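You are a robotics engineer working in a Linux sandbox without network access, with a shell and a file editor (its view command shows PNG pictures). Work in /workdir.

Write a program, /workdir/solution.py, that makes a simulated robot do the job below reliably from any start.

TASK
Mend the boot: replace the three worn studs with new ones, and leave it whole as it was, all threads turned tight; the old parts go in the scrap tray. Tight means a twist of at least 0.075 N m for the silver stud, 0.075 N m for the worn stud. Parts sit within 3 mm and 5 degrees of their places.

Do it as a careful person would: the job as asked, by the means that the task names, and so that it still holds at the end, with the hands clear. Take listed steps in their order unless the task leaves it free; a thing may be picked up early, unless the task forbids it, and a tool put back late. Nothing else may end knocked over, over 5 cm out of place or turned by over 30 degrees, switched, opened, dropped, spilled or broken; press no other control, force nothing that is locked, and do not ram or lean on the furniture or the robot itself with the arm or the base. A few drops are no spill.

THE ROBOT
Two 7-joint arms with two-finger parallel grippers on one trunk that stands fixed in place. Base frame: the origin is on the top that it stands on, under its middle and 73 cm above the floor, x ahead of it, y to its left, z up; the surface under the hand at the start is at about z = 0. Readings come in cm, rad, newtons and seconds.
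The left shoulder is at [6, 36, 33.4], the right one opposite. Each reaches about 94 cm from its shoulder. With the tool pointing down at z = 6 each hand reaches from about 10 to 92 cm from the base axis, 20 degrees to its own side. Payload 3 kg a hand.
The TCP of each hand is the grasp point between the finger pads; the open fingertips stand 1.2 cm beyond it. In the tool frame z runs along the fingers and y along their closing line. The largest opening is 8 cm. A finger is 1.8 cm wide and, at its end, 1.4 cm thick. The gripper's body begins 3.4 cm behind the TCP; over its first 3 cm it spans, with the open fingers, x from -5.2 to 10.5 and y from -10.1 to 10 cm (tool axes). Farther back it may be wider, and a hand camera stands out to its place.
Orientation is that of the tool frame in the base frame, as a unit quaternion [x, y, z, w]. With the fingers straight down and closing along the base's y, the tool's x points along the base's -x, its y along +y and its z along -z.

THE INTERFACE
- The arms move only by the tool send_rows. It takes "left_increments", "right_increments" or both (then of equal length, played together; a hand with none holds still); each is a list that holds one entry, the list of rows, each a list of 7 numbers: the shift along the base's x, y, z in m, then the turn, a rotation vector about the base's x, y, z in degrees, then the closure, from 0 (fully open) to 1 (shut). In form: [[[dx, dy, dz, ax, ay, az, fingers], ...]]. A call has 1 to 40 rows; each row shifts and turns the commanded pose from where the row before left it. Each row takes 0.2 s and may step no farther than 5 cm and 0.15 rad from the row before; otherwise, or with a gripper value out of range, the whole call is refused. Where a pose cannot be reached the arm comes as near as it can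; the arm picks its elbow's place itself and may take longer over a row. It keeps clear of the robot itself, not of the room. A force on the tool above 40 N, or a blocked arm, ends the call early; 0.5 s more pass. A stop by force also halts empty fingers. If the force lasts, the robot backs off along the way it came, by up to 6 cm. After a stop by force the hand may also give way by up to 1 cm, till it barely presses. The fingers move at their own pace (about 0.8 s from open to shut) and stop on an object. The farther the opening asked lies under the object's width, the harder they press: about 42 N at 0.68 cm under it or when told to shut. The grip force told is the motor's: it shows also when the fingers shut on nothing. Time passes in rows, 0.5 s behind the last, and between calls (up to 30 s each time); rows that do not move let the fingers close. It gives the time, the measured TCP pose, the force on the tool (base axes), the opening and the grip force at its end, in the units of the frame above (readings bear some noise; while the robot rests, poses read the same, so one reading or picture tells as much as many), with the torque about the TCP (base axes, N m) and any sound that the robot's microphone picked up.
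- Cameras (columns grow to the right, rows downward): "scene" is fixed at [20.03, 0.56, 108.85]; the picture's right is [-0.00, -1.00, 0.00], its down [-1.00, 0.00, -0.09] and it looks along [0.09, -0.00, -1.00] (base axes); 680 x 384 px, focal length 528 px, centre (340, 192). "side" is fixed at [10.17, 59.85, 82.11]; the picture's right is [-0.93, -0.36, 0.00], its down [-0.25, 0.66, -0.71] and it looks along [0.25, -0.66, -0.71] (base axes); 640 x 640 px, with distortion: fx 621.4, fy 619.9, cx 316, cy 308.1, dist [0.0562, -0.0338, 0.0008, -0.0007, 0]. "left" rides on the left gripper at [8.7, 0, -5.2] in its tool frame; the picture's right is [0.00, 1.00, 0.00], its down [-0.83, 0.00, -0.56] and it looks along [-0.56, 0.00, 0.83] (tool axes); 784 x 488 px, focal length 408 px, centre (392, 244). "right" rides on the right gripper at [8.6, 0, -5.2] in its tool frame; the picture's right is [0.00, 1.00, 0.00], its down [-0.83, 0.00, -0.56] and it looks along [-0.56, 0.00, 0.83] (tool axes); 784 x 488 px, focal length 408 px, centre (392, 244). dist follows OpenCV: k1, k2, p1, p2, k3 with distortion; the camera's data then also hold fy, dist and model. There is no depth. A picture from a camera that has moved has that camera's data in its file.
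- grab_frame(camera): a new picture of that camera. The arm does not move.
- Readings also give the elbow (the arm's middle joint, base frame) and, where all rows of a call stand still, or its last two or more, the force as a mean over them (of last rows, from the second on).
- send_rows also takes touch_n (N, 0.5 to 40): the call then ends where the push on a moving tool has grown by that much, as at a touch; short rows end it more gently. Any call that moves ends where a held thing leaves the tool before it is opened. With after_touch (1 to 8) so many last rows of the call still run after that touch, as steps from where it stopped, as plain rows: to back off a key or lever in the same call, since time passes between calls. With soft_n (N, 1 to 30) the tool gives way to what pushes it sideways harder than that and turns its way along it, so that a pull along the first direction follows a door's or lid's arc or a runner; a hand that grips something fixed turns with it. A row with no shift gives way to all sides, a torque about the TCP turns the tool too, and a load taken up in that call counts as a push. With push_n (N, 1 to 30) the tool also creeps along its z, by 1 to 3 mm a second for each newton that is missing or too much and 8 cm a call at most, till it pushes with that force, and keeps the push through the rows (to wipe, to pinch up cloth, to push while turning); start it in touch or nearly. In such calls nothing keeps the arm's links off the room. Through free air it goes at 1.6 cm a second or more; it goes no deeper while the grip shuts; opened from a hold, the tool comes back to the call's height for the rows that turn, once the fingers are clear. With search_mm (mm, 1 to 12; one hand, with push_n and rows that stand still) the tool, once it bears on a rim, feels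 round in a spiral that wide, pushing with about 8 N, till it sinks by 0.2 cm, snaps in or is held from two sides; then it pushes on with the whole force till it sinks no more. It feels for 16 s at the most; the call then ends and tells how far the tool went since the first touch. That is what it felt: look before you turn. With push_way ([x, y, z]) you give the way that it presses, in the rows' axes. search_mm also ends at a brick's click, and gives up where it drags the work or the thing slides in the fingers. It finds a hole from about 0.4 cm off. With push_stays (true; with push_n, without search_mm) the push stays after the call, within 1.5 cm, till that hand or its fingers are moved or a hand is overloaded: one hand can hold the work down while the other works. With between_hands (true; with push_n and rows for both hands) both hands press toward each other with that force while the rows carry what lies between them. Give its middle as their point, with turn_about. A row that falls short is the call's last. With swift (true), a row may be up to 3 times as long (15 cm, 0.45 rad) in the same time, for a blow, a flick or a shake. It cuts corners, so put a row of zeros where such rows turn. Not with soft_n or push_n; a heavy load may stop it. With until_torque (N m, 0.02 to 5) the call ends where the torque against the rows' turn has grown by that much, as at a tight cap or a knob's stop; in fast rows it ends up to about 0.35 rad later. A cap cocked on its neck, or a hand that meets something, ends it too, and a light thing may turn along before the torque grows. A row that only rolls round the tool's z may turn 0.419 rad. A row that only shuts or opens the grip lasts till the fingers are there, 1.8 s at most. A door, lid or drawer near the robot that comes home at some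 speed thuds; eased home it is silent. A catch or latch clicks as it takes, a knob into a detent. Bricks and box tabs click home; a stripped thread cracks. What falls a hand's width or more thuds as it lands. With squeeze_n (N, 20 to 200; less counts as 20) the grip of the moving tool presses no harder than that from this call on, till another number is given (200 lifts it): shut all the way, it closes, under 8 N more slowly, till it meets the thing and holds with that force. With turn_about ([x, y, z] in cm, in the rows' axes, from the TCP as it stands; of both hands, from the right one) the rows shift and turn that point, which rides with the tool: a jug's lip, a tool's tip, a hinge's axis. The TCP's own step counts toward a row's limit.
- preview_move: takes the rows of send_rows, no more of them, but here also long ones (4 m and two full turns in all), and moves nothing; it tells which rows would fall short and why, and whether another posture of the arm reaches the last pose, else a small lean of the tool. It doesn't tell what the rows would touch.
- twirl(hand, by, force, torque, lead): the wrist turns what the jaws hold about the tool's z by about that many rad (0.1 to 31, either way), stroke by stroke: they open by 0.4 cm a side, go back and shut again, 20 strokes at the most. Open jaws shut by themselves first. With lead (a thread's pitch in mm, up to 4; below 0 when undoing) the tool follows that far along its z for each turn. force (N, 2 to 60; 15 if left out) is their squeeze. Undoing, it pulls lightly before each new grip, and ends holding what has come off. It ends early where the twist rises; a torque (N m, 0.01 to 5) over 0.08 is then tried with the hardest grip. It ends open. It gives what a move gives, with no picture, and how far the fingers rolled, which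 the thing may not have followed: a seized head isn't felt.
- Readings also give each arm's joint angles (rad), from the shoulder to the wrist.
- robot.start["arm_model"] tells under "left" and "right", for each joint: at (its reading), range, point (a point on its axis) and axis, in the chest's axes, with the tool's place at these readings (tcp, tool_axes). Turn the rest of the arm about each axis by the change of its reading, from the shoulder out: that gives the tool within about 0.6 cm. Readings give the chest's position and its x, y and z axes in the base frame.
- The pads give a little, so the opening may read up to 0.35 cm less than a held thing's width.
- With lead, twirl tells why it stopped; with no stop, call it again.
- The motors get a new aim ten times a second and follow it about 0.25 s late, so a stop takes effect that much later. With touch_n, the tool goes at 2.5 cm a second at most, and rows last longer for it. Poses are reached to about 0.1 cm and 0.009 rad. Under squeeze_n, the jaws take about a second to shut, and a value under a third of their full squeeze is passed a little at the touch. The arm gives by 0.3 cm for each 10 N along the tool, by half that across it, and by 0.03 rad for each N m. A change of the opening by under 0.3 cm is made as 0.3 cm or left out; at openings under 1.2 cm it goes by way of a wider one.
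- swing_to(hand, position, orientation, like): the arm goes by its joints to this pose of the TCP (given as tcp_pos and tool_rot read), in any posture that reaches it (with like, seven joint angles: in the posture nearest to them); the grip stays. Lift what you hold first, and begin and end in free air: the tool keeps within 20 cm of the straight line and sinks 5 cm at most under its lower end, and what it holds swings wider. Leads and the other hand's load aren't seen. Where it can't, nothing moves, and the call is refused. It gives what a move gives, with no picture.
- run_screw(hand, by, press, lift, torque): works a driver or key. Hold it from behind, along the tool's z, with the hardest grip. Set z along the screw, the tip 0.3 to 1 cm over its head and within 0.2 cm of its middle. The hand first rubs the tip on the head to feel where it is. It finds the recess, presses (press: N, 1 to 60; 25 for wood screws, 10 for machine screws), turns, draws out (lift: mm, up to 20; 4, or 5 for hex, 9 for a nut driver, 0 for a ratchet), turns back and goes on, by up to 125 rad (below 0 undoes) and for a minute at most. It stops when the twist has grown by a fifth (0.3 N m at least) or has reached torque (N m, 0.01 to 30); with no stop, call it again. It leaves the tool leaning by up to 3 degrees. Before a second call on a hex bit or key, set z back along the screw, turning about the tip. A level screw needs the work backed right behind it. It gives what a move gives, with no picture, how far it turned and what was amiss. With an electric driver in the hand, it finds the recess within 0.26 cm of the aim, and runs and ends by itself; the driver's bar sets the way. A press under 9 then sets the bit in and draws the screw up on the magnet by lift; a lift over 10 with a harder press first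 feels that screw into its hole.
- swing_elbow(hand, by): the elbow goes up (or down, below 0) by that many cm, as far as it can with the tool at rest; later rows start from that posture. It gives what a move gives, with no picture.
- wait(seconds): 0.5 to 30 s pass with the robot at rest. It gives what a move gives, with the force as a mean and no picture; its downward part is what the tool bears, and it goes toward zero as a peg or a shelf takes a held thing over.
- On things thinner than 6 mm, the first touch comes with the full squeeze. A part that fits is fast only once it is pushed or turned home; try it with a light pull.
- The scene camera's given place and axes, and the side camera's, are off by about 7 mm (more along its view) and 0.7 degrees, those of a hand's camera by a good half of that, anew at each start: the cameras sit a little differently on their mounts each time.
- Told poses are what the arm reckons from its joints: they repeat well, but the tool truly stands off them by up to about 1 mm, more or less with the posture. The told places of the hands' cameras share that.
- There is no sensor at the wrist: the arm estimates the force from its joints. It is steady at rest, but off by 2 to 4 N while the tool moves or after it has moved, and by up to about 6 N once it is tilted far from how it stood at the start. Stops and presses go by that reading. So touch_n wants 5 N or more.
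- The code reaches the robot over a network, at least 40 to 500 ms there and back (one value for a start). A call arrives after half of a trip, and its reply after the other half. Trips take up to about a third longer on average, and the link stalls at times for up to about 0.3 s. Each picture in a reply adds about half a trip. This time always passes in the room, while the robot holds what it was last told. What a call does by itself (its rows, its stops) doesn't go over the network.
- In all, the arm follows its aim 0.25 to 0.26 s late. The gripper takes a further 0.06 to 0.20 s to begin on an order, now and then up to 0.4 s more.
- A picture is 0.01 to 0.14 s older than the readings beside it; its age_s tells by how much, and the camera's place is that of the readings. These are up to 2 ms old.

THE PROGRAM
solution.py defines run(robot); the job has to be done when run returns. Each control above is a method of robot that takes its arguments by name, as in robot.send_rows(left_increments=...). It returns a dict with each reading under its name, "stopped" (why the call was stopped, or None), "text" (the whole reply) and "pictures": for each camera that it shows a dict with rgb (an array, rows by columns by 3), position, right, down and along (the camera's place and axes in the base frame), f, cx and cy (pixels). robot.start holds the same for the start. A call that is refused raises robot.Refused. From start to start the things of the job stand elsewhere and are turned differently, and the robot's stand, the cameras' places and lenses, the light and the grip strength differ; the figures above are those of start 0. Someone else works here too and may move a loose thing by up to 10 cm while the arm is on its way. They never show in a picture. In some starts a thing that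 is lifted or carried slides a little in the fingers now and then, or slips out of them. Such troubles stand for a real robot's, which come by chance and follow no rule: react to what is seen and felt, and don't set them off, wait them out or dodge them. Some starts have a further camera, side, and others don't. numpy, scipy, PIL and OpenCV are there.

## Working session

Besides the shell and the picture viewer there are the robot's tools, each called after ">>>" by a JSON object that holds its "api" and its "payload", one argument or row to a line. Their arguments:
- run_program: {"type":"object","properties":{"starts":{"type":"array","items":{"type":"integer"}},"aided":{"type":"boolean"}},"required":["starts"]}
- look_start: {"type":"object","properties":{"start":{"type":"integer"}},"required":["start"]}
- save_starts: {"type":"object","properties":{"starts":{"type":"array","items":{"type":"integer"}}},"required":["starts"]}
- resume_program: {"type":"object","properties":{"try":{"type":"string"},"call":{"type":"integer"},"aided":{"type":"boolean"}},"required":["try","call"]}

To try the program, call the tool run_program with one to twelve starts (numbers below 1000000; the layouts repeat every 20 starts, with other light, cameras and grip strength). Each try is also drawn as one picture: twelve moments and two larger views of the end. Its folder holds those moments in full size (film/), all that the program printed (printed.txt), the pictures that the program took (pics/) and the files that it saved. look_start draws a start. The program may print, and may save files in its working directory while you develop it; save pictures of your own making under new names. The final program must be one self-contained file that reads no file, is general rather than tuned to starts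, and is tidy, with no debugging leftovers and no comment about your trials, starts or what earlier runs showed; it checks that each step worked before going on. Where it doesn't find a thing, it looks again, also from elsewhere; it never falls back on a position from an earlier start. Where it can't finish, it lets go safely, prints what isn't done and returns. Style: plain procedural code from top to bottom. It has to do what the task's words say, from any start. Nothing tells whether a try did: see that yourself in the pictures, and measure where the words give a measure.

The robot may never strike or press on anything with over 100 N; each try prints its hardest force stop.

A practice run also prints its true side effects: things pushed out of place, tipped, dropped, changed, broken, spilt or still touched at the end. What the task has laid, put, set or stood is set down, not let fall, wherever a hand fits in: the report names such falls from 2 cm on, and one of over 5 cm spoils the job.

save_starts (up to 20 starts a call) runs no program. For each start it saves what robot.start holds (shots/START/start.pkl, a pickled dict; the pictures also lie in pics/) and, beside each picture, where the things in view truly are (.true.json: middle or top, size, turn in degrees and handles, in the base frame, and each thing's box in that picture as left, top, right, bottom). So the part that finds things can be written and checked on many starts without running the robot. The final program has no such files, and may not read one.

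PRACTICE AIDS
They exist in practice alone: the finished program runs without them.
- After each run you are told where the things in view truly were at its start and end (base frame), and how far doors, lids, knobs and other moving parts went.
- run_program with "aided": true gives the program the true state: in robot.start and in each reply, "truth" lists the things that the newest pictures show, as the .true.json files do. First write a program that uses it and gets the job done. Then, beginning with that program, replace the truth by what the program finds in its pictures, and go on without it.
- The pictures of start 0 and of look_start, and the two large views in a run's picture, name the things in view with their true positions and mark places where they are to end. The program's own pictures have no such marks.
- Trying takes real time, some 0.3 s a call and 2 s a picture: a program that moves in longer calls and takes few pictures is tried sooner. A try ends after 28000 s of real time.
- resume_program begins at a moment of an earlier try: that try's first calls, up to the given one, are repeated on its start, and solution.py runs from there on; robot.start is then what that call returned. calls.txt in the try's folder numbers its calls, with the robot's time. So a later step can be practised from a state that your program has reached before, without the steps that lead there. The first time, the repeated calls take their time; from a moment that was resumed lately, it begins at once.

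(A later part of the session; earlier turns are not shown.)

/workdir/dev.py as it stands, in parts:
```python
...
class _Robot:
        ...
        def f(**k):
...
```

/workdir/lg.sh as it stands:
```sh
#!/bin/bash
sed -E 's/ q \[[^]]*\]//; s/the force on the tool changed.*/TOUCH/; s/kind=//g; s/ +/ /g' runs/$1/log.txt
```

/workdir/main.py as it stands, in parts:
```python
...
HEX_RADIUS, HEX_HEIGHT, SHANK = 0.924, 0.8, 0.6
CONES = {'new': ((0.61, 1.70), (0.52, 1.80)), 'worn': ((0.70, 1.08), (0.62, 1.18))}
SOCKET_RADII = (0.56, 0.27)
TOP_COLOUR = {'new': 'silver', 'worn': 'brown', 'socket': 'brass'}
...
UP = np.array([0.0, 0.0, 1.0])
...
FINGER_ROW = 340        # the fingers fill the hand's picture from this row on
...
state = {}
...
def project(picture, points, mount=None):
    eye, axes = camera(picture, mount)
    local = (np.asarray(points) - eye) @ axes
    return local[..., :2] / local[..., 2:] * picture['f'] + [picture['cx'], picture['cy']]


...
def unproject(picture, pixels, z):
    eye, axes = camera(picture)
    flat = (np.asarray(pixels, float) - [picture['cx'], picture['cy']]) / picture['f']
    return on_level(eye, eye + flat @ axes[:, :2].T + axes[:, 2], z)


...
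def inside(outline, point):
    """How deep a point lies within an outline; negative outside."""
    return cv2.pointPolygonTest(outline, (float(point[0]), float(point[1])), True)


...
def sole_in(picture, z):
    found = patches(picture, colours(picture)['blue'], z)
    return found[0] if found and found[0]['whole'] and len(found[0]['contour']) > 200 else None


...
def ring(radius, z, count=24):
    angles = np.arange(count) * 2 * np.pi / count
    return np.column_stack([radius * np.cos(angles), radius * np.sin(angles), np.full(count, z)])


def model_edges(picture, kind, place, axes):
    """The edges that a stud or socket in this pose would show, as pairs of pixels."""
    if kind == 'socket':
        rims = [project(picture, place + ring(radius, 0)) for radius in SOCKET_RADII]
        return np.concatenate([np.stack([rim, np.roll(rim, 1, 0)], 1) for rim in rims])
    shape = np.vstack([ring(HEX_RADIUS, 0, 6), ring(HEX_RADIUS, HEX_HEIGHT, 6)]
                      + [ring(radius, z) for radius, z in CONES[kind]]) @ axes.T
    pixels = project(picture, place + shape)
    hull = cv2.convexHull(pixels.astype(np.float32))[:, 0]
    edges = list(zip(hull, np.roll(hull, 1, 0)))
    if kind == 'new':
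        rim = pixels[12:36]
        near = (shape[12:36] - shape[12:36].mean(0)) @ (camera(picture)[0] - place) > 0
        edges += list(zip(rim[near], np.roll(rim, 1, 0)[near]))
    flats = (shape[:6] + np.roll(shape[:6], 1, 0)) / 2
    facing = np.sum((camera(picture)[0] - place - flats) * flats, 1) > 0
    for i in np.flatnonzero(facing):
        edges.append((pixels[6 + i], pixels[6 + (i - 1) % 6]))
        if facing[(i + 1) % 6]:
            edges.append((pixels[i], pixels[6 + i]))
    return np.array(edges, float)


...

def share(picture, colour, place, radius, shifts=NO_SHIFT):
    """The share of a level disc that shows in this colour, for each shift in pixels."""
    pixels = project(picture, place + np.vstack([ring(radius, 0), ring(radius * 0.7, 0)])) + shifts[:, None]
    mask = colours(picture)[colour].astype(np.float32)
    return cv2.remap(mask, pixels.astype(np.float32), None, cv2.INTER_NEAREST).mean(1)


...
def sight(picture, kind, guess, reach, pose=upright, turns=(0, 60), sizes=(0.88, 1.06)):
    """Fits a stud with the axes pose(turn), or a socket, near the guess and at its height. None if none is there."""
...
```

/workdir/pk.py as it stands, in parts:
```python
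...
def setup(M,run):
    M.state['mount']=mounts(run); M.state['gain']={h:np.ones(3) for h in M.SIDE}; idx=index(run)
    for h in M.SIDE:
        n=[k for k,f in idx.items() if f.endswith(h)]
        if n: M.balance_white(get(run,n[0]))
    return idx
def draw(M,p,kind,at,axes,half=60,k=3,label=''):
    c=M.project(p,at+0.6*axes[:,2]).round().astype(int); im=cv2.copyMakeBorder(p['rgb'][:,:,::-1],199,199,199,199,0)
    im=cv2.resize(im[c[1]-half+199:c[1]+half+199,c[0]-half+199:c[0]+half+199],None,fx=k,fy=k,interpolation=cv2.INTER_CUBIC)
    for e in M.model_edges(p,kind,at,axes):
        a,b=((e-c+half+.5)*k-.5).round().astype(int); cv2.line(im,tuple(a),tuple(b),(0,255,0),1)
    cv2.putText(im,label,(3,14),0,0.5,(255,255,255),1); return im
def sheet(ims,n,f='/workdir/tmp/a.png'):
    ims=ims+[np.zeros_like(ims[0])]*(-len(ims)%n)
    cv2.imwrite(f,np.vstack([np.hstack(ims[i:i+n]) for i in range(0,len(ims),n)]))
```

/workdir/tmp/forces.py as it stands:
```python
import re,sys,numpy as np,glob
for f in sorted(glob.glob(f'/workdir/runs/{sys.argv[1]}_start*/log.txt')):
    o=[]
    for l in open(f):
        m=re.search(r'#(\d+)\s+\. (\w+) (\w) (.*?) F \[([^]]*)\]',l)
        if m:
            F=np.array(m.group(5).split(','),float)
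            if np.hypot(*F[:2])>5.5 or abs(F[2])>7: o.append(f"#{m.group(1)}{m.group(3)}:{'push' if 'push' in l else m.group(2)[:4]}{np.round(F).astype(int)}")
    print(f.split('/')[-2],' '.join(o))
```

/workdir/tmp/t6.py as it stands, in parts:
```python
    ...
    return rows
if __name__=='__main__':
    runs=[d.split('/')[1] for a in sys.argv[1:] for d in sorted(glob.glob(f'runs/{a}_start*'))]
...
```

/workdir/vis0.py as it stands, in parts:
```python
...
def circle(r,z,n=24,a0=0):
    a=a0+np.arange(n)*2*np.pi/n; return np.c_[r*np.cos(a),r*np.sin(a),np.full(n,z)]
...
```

```bash
cd /workdir && ./lg.sh 012_start26 | awk '{n=substr($2,2)+0; if (n>=146 && n<=172) print}' | grep -v roomy_pose | cut -c1-190; grep -h -E "set_on_socket|sight_held" runs/012_start3[2-9]/log.txt | sed -E 's/.*(sight_held|set_on_socket).*->/\1/' | paste - - | cut -c1-120; python3 tmp/forces.py 012 | cut -c1-200 | head -30
```

```text
 740.4 #146 . send_ l 1 [[touch_n 10]] [26.96, -29.12, 4.26] F [0.7, 0.1, 1.9] w 2.81 
 743.2 #147 . send_ l 15 [[touch_n 6]] [27.0, -29.13, 3.63] F [2.4, -1.4, 2.6] w 2.81 stopped in row 11 (left hand): TOUCH
 743.2 #147 = straddle [left [ 27. -29.04 2.33] -120.72] -> True
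 744.0 #148 . send_ l 1 [27.05, -28.95, 3.75] F [2.3, -1.7, 0.5] w 2.81 
 745.3 #149 . send_ l 2 [27.0, -28.97, 3.76] F [1.6, -0.5, 1.9] w 1.44 
 747.1 #150 . send_ l 6 [[touch_n 12]] [27.01, -28.99, 4.98] F [0.0, -1.7, -0.7] w 1.44 
 745.3 #150 TRUTH [('silver', [27.0, -29.0, 4.3], 1, -90.0)]
 747.1 #150 << take_from_rack -> {at=[0. 0. 1.4] pitch=0}
 747.1 #150 >> start_thread [left {socket at=[36.69 4.31 16.69] turn=1.40 score=0.79} {at=[0. 0. 1.4] pitch=0}]
 748.8 #151 . send_ l 7 [27.01, -28.9, 19.07] F [1.4, -1.4, 0.6] w 0.0 stopped in row 6 (left hand): the held thing left the tool; the commanded pose is now the 
 747.1 #151 TRUTH [('silver', [27.0, -29.0, 3.0], 0, -90.0)]
 749.7 #152 . send_ l 2 [27.07, -28.95, 24.21] F [-0.2, -1.1, 0.6] w 0.0 
 752.1 #153 . send_ l 9 [36.63, 4.35, 24.17] F [0.4, -0.6, 0.8] w 0.0 
 749.7 #153 TRUTH [('scrap ', [32.0, 19.5, 2.5], 0, -90.0)]
 752.1 #153 << start_thread -> None
 755.5 #154 . send_ l 14 [34.57, -5.91, 40.02] F [1.1, -0.9, 0.4] w 0.0 
 755.5 #155 PIC left
 755.5 #155 = survey_boot [left] -> [{new at=[32.4 4.3 16.69] turn=-3.95 score=0.66} {new at=[37.5 -8.21 16.69] turn=1.55 score=0.67} {new at=[ 32.21 -14.03 16.69] turn=-0.69 score=0.60} {so
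 755.5 #155 >> take_from_rack [left]
 758.5 #156 . send_ l 2 [34.56, -5.9, 40.0] F [1.1, -1.1, 0.6] w 2.81 
 763.1 #157 . send_ l 20 [35.13, -26.92, 24.22] F [2.9, -0.6, 1.5] w 2.81 
 763.9 #158 . send_ l 1 [35.22, -26.81, 24.19] F [0.0, -1.7, -0.6] w 2.81 
 763.9 #159 PIC left
 763.9 #159 = rack_in [] -> {area=65.11 at=[ 33.12 -28.94 2.4 ]}
 763.9 #159 = studs_in_rack [{area=65.11 at=[ 33.12 -28.94 2.4 ]}] -> [{new at=[ 39.02 -29.07 2.4 ] turn=-2.72 score=0.63} {new at=[ 33.04 -29.04 2.4 ] turn=1.86 score=0.64} {new at=[ 27.13 
 765.7 #160 . send_ l 3 [27.12, -28.98, 24.22] F [1.5, -1.4, 1.0] w 2.81 
 767.2 #161 . swing l [[by 20]] [27.12, -29.02, 24.2] F [1.3, -1.6, 2.2] w 2.81 ['left hand out of reach, approached as far as the arm can: row 1']
 774.4 #162 . send_ l 6 [[touch_n 10]] [27.17, -28.95, 7.68] F [1.4, 0.6, 2.0] w 2.81 
 774.4 #163 PIC left
 774.4 #163 = look_closely [left new [ 27.13 -28.99 2.4 ] -123.33] -> {new at=[ 27.05 -28.98 2.4 ] turn=-0.91 score=0.63}
 774.4 #163 = crossing [[{new at=[ 27.13 -28.99 2.4 ] turn=-3.33 score=0.56} {new at=[ 27.05 -28.98 2.4 ] turn=-0.91 score=0.63}]] -> [[ 27.04 -29.03 2.3 ] 0.03]
 775.8 #164 . send_ l 1 [26.97, -29.01, 6.59] F [0.4, -0.3, 0.6] w 2.81 
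 777.3 #165 . send_ l 1 [[touch_n 10]] [26.99, -29.08, 4.23] F [-0.2, -0.3, 1.4] w 2.81 
 779.9 #166 . send_ l 15 [[touch_n 6]] [27.02, -29.08, 3.63] F [1.2, -1.8, 1.5] w 2.81 stopped in row 10 (left hand): TOUCH
 779.9 #166 = straddle [left [ 27. -29.05 2.3 ] -120.91] -> True
 780.6 #167 . send_ l 1 [27.08, -28.99, 3.74] F [0.8, -0.7, 1.5] w 2.81 
 781.8 #168 . send_ l 2 [27.06, -28.99, 3.78] F [0.5, 0.6, 2.1] w 1.44 
 783.6 #169 . send_ l 6 [[touch_n 12]] [27.07, -28.96, 4.94] F [1.2, -0.2, -1.0] w 1.44 
 781.8 #169 TRUTH [('silver', [27.1, -29.0, 4.2], 2, -91.0)]
 783.6 #169 << take_from_rack -> {at=[0. 0. 1.4] pitch=0}
 783.6 #169 >> start_thread [left {socket at=[36.67 4.29 16.69] turn=2.02 score=0.78} {at=[0. 0. 1.4] pitch=0}]
 785.7 #170 . send_ l 7 [27.03, -28.96, 24.25] F [0.6, -3.5, -0.7] w 1.44 
 783.6 #170 TRUTH [('silver', [27.0, -29.0, 23.5], 2, -91.0)]
 788.1 #171 . send_ l 9 [36.61, 4.27, 24.12] F [1.6, -1.8, 0.4] w 1.44 
 785.7 #171 TRUTH [('silver', [36.7, 4.2, 23.4], 2, -60.0), ('scrap ', [32.0, 19.5, 2.5], 0, -90.0)]
 788.9 #172 . send_ l 1 [36.7, 4.22, 22.03] F [1.3, -0.6, 2.0] w 1.44 
 788.1 #172 TRUTH [('silver', [36.7, 4.2, 21.3], 2, -59.0)]
sight_held {at=[ 0.15 -0.    1.4 ] pitch=-5.43}	set_on_socket [ 0.01 -0.05 -2.16]
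sight_held {at=[-0.1 -0.   1.4] pitch=-3.85}	set_on_socket [ 0.03  0.1  -1.85]
sight_held {at=[-0.03 -0.    1.4 ] pitch=-3.03}	set_on_socket [-0.    0.04 -1.95]
sight_held {at=[ 0.18 -0.    1.4 ] pitch=-5.69}	set_on_socket [ 0.    0.17 -2.01]
sight_held {at=[-0.12 -0.    1.4 ] pitch=-0.81}	set_on_socket [ 0.01  0.06 -1.86]
sight_held {at=[-0.  -0.   1.4] pitch=0.35}	set_on_socket [-0. -0. -2.]
sight_held {at=[ 0.1 -0.   1.4] pitch=-4.55}	set_on_socket [-0.    0.11 -1.99]
sight_held {at=[-0.11 -0.    1.4 ] pitch=-0.68}	set_on_socket [ 0.01  0.04 -1.89]
sight_held {at=[-0.13 -0.    1.4 ] pitch=-4.48}	set_on_socket [-0.    0.01 -1.91]
sight_held {at=[-0.13  0.    1.4 ] pitch=-0.65}	set_on_socket [ 0.   0.  -1.9]
sight_held {at=[-0.03 -0.    1.4 ] pitch=-3.51}	set_on_socket [ 0.03  0.11 -1.89]
sight_held {at=[-0.03 -0.    1.4 ] pitch=-3.72}	set_on_socket [ 0.04  0.15 -1.86]
sight_held {}	set_on_socket [-0.   -0.09 -2.06]
sight_held {}	set_on_socket [ 0.02  0.09 -1.94]
sight_held {}	set_on_socket [ 0.02  0.09 -1.94]
sight_held {at=[-0.11  0.    1.4 ] pitch=-0.01}	set_on_socket [-0.    0.02 -1.89]
sight_held {at=[-0.1  0.   1.4] pitch=-0.73}	set_on_socket [ 0.    0.02 -1.9 ]
sight_held {at=[0.13 0.   1.4 ] pitch=-4.91}	set_on_socket [ 0.04  0.15 -1.98]
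sight_held {at=[-0.04 -0.    1.4 ] pitch=-5.70}	set_on_socket [ 0.    0.05 -1.93]
sight_held {at=[-0.06 -0.    1.4 ] pitch=-4.25}	set_on_socket [ 0.03  0.09 -1.88]
sight_held {at=[ 0.01 -0.    1.4 ] pitch=-3.44}	set_on_socket [ 0.02  0.06 -1.96]
012_start22 #255l:send[1 1 8] #256l:send[ 4 -1 14] #257l:send[ 4 -4 18]
012_start23 
012_start26 
012_start28 
012_start29 
012_start32 #161l:push[-5  6  4] #162l:send[-4  5  2]
012_start33 
012_start34 #212l:send[ 2 -6  1] #268l:send[ 3 -5  2] #269l:send[ 3 -5  0]
012_start35 
012_start37 #271l:push[-2  0  7]
012_start38 #158l:send[ 1 -6  0]
012_start39 #158l:push[-2  5  6]
```

```bash
cd /workdir && cp main.py tmp/main_v2.py && python3 - <<'EOF'
s=open('main.py').read()
def rep(a,b,n=1):
    global s
    assert s.count(a)==n,(a,s.count(a))
    s=s.replace(a,b)
rep("SOCKET_RADII = ","SHANK_RADIUS = 0.24\nSOCKET_RADII = ")
rep('''    if kind == 'new':
        rim = pixels[12:36]
''','''    if abs(axes[2, 2]) < 0.5:
        shank = project(picture, place + np.vstack([ring(SHANK_RADIUS, z) for z in (0, -SHANK)]) @ axes.T)
        stub = cv2.convexHull(shank.astype(np.float32))[:, 0]
        edges += [(a, b) for a, b in zip(stub, np.roll(stub, 1, 0)) if inside(hull, (a + b) / 2) < -1]
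    elif kind == 'new':
        rim = pixels[12:36]
''')
rep('''def share(picture,''','''def lying(heading):
    """The axes of a stud that lies on a flat, with its cone toward the heading."""
    return Rotation.from_euler('ZYZ', [heading, 95, 30], degrees=True).as_matrix()


def share(picture,''')
open('main.py','w').write(s)
EOF
cat > tmp/t8.py <<'EOF'
# offline: stray detector
import sys; sys.path.insert(0,'/workdir')
import main as M, numpy as np, cv2, pk,re,ast,glob,time
from main import *
np.set_printoptions(suppress=True,precision=2,linewidth=220)
def odd_spots(picture):
    smooth = cv2.GaussianBlur(picture['rgb'], (0, 0), 1.0)
    contrast = np.linalg.norm(np.log((smooth + 20.0) / (cv2.medianBlur(smooth, 45) + 20.0)), axis=2)
    oddness = cv2.GaussianBlur(np.minimum(contrast, 0.6), (0, 0), 4)[:FINGER_ROW]
    peaks = (oddness == cv2.dilate(oddness, np.ones((17, 17)))) & (oddness > 0.17)
    return np.argwhere(peaks)[:, ::-1], oddness
if __name__=='__main__':
  ims=[]
  for run,ks in [(f'010_start{s}',(-3,-2)) for s in (10,11,12,13,14,15,16,6)]+[('012_start22',(-3,))]:
    idx=pk.setup(M,run)
    for k in ks:
        p=pk.get(run,list(idx)[k]); pts,odd=odd_spots(p); im=p['rgb'][:FINGER_ROW,:,::-1].copy()
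        for x,y in pts: cv2.circle(im,(int(x),int(y)),12,(0,255,0),1); cv2.putText(im,str(int(odd[y,x]*100)),(int(x)+12,int(y)),0,0.35,(255,255,255))
        ims.append(im); print(run,len(pts))
  pk.sheet(ims[::2][:4]+ims[12:14]+ims[14:15]+ims[-1:],2)
EOF
python3 tmp/t8.py | tr '\n' ' '
```

```text
010_start10 61 010_start10 67 010_start11 67 010_start11 60 010_start12 61 010_start12 68 010_start13 68 010_start13 68 010_start14 66 010_start14 64 010_start15 58 010_start15 63 010_start16 66 010_start16 70 010_start6 61 010_start6 62 012_start22 79 
```

View /workdir/tmp/a.png

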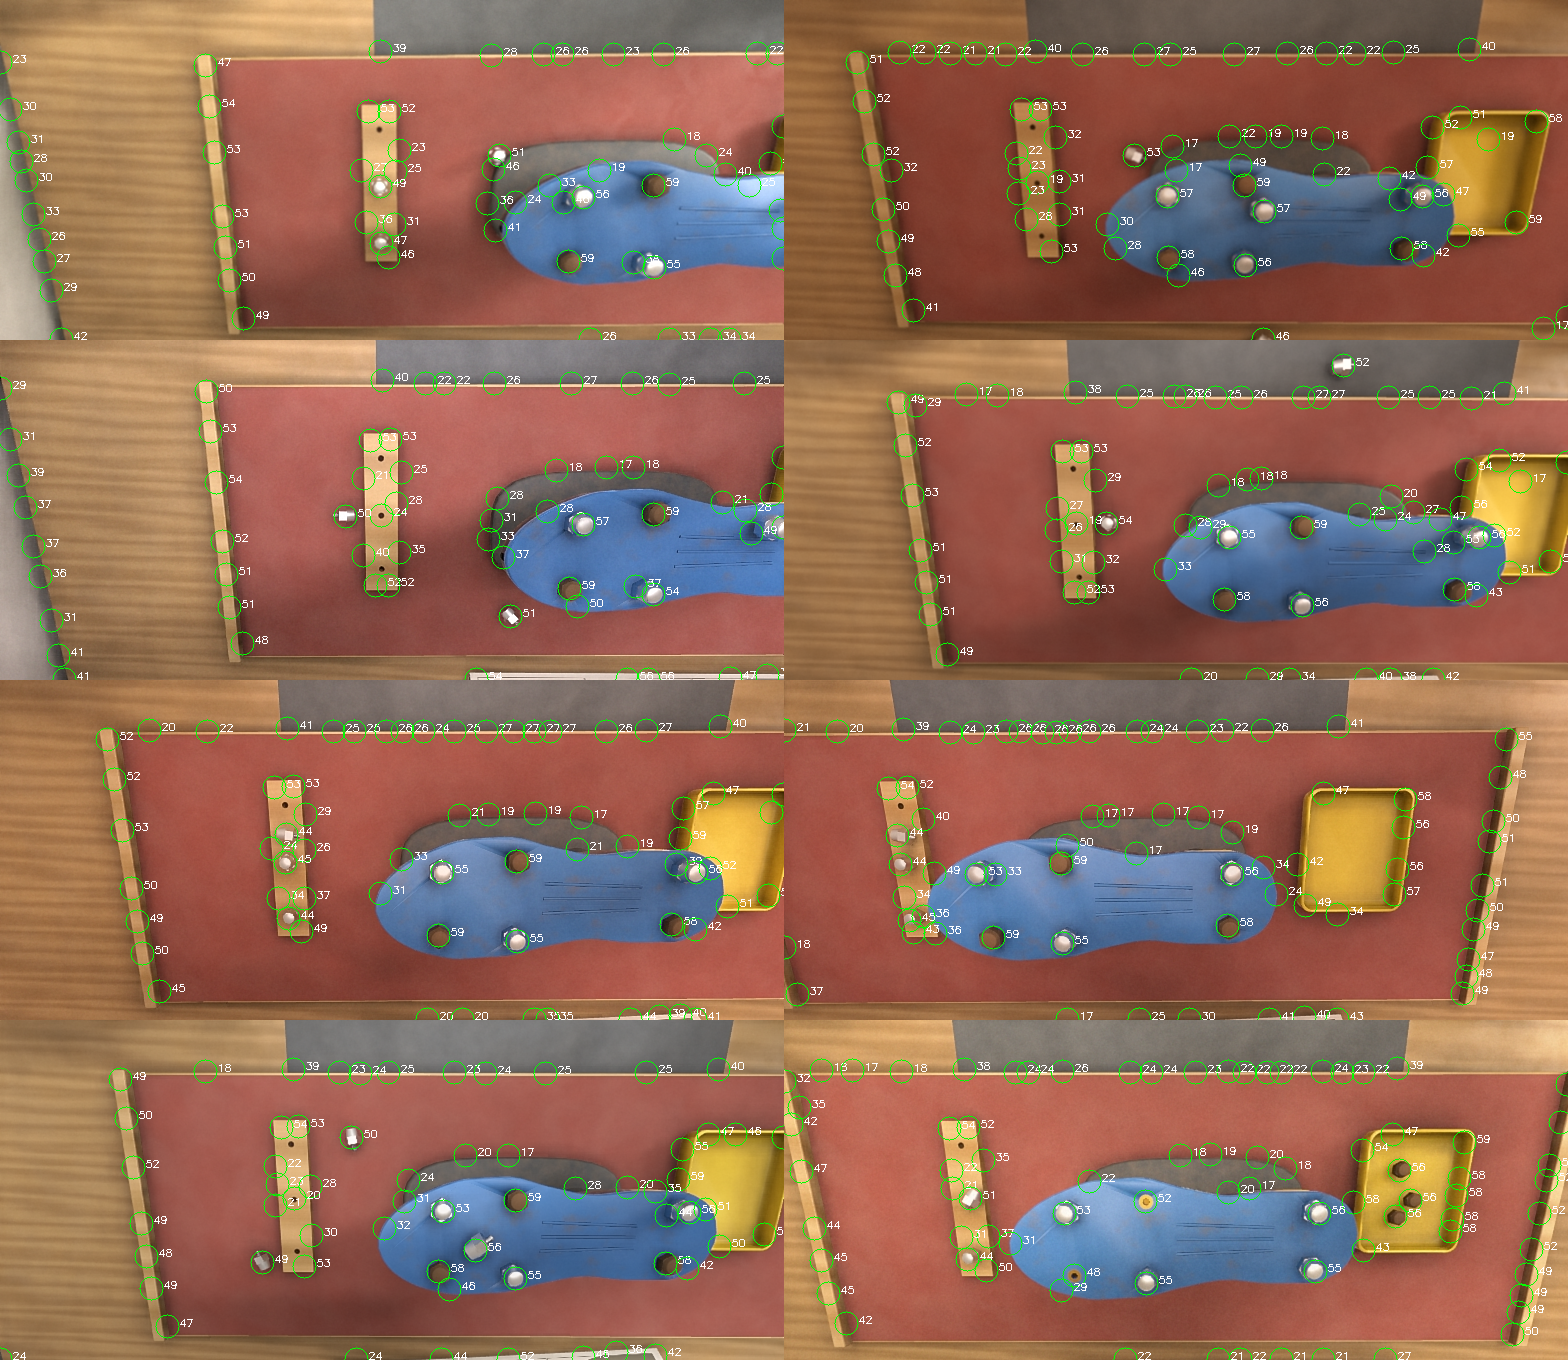

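```bash
cd /workdir && cat > tmp/t9.py <<'EOF'
import sys; sys.path.insert(0,'/workdir'); sys.path.insert(0,'/workdir/tmp')
import main as M, numpy as np, cv2, pk,re,ast,glob,time
from main import *
from t8 import odd_spots
kind=sys.argv[1]; res=[]
for run,ks in [(f'010_start{s}',(-3,-2)) for s in (10,11,12,13,14,15,16,6)]+[('012_start22',(-3,))]:
    idx=pk.setup(M,run)
    for k in ks:
        p=pk.get(run,list(idx)[k]); pts,odd=odd_spots(p); sole=sole_in(p,16.7)
        for px in pts:
            if odd[px[1],px[0]]<0.3: continue
            on=sole and inside(sole['contour'],px)>0
            z=16.7 if on else 1.5
            mid=unproject(p,px,z+0.8)
            if share(p,TOP_COLOUR[kind],mid,0.5)[0]<0.3: continue
            u=sight(p,kind,mid-0.6*UP,0.7); l=sight(p,kind,mid,1.2,lying,(0,360))
            if not(u or l): continue
            b=max(filter(None,(u,l)),key=lambda f:f['score'])
            lab=f"u{u['score']*100 if u else 0:.0f} l{l['score']*100 if l else 0:.0f} o{odd[px[1],px[0]]*100:.0f}"
            res.append((b['score'],on,b is l,pk.draw(M,p,kind,b['at'],(lying if b is l else upright)(b['turn']),half=22,k=3,label=lab)))
res.sort(key=lambda r:-r[0])
low=[r for r in res if not r[1] or r[2]]; on=[r for r in res if r[1] and not r[2]]
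print(len(low),len(on))
pk.sheet([r[3] for r in low[:72]]+[r[3] for r in on[::max(1,len(on)//12)][:12]],12)
EOF
time python3 tmp/t9.py new
```

```text
109 38
real	1m22.143s
user	1m21.498s
sys	0m0.856s
```

View /workdir/tmp/a.png

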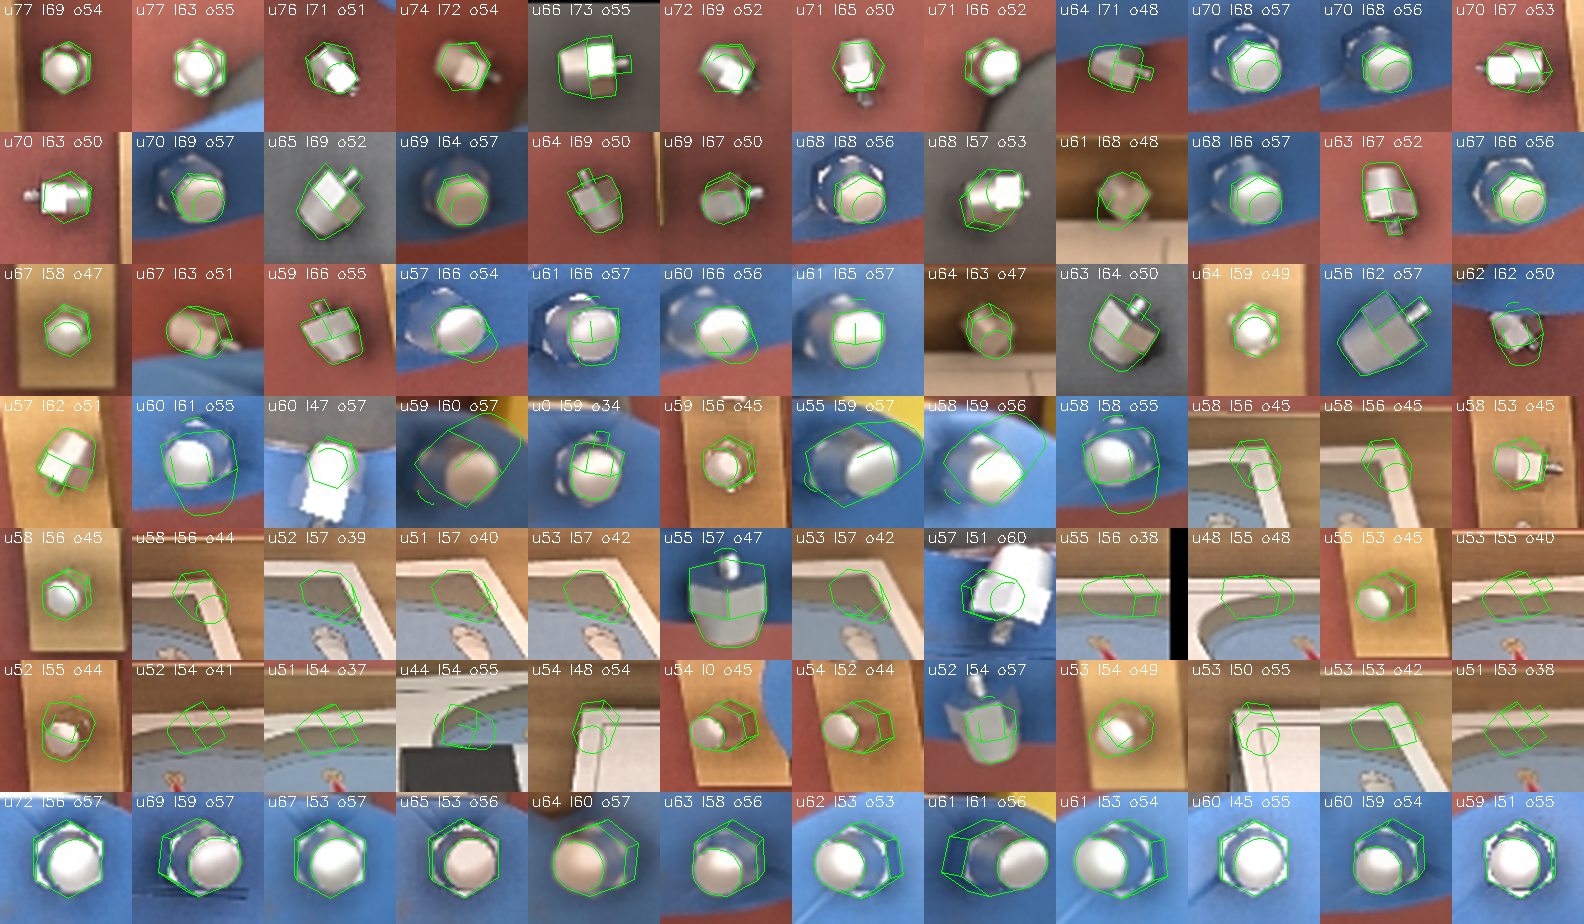

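```bash
cd /workdir && grep -l "sight_held.*{}" runs/012*/log.txt; python3 - <<'EOF'
import main as M, pk, re, numpy as np, cv2, glob
ims=[]
for d in sorted(glob.glob('runs/012_start*')):
    run=d.split('/')[1]; idx=pk.setup(M,run); log=open(d+'/log.txt').read()
    n=int(re.findall(r'#(\d+)\s+= sight_held',log)[0]); p=pk.get(run,n)
    v=p['rgb'][455:470,380:404].reshape(-1,3).mean(0)*M.state['gain']['left']
    print(run,v.round(),np.median(p['rgb'][:340,:,1]))
    ims.append(cv2.resize(p['rgb'][:,:,::-1],None,fx=.5,fy=.5))
pk.sheet(ims,4)
EOF
for f in runs/012*/log.txt; do grep -c "twirl r" $f; done | tr '\n' ' '; grep -h "twirl l" runs/012_start23/log.txt | sed -E 's/ q \[[^]]*\]//' | cut -c1-190
```

```text
runs/012_start37/log.txt
012_start22 [ 96. 138. 196.] 114.0
012_start23 [169. 161. 150.] 102.0
012_start26 [ 82. 124. 178.] 102.0
012_start28 [ 75. 102. 142.] 90.0
012_start29 [ 90. 123. 168.] 91.0
012_start32 [159. 105.  96.] 96.0
012_start33 [ 79. 119. 170.] 98.0
012_start34 [183. 176. 170.] 112.0
012_start35 [119. 143. 176.] 108.0
012_start37 [203. 196. 190.] 108.0
012_start38 [ 93. 140. 203.] 115.0
012_start39 [ 98. 130. 175.] 103.0
9 9 9 9 9 9 9 9 9 9 9 9   893.6 #165    . twirl l  [[by 17] [force 25] [torque 0.12] [lead 1.00]] [36.55, 4.33, 18.31] F [-0.9, 0.2, -0.8] w 2.5 17.0  
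  979.1 #175    . twirl l  [[by 17] [force 25] [torque 0.12] [lead 1.00]] [36.54, 4.33, 18.14] F [-0.8, 0.9, -2.5] w 2.47 15.813 the twist at the wrist rose to the torque asked for 
 1007.9 #185    . twirl l  [[by 6.00] [force 25] [torque 0.12] [lead 1.00]] [36.55, 4.41, 18.13] F [-2.0, 1.0, -0.9] w 2.47 0.017 the twist at the wrist rose to the torque asked for 
 1142.3 #222    . twirl l  [[by 17] [force 25] [torque 0.12] [lead 1.00]] [31.47, -8.25, 18.36] F [-0.2, 0.4, -0.1] w 2.47 17.0  
 1219.8 #232    . twirl l  [[by 17] [force 25] [torque 0.12] [lead 1.00]] [31.43, -8.25, 18.14] F [-0.5, 0.7, -1.1] w 2.47 15.219 the twist at the wrist rose to the torque asked for 
 1248.2 #242    . twirl l  [[by 6.00] [force 25] [torque 0.12] [lead 1.00]] [31.48, -8.25, 18.11] F [-1.8, 0.0, -0.7] w 2.47 0.035 the twist at the wrist rose to the torque asked for 
 1381.8 #279    . twirl l  [[by 17] [force 25] [torque 0.12] [lead 1.00]] [37.18, -14.11, 18.38] F [-1.6, -1.4, 0.6] w 2.47 17.0  
 1457.2 #289    . twirl l  [[by 17] [force 25] [torque 0.12] [lead 1.00]] [37.28, -14.14, 18.14] F [-1.8, 0.6, -1.3] w 2.47 15.219 the twist at the wrist rose to the torque asked for 
 1485.8 #299    . twirl l  [[by 6.00] [force 25] [torque 0.12] [lead 1.00]] [37.21, -14.01, 18.03] F [-0.8, -0.8, 0.8] w 2.5 0.035 the twist at the wrist rose to the torque asked for 
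 1531.0 #316    . twirl l  [[by 6.00] [force 25] [torque 0.12] [lead 1.00]] [32.23, 4.33, 18.13] F [1.1, 1.3, -0.7] w 2.47 0.035 the twist at the wrist rose to the torque asked for 
 1564.5 #328    . twirl l  [[by 6.00] [force 25] [torque 0.12] [lead 1.00]] [37.32, -8.32, 18.2] F [0.1, -1.0, 0.0] w 2.47 0.035 the twist at the wrist rose to the torque asked for 
 1596.8 #340    . twirl l  [[by 7.99] [force 25] [torque 0.12] [lead 1.00]] [32.16, -14.01, 18.12] F [-0.3, 0.3, -0.6] w 2.47 0.017 the twist at the wrist rose to the torque asked for 
```

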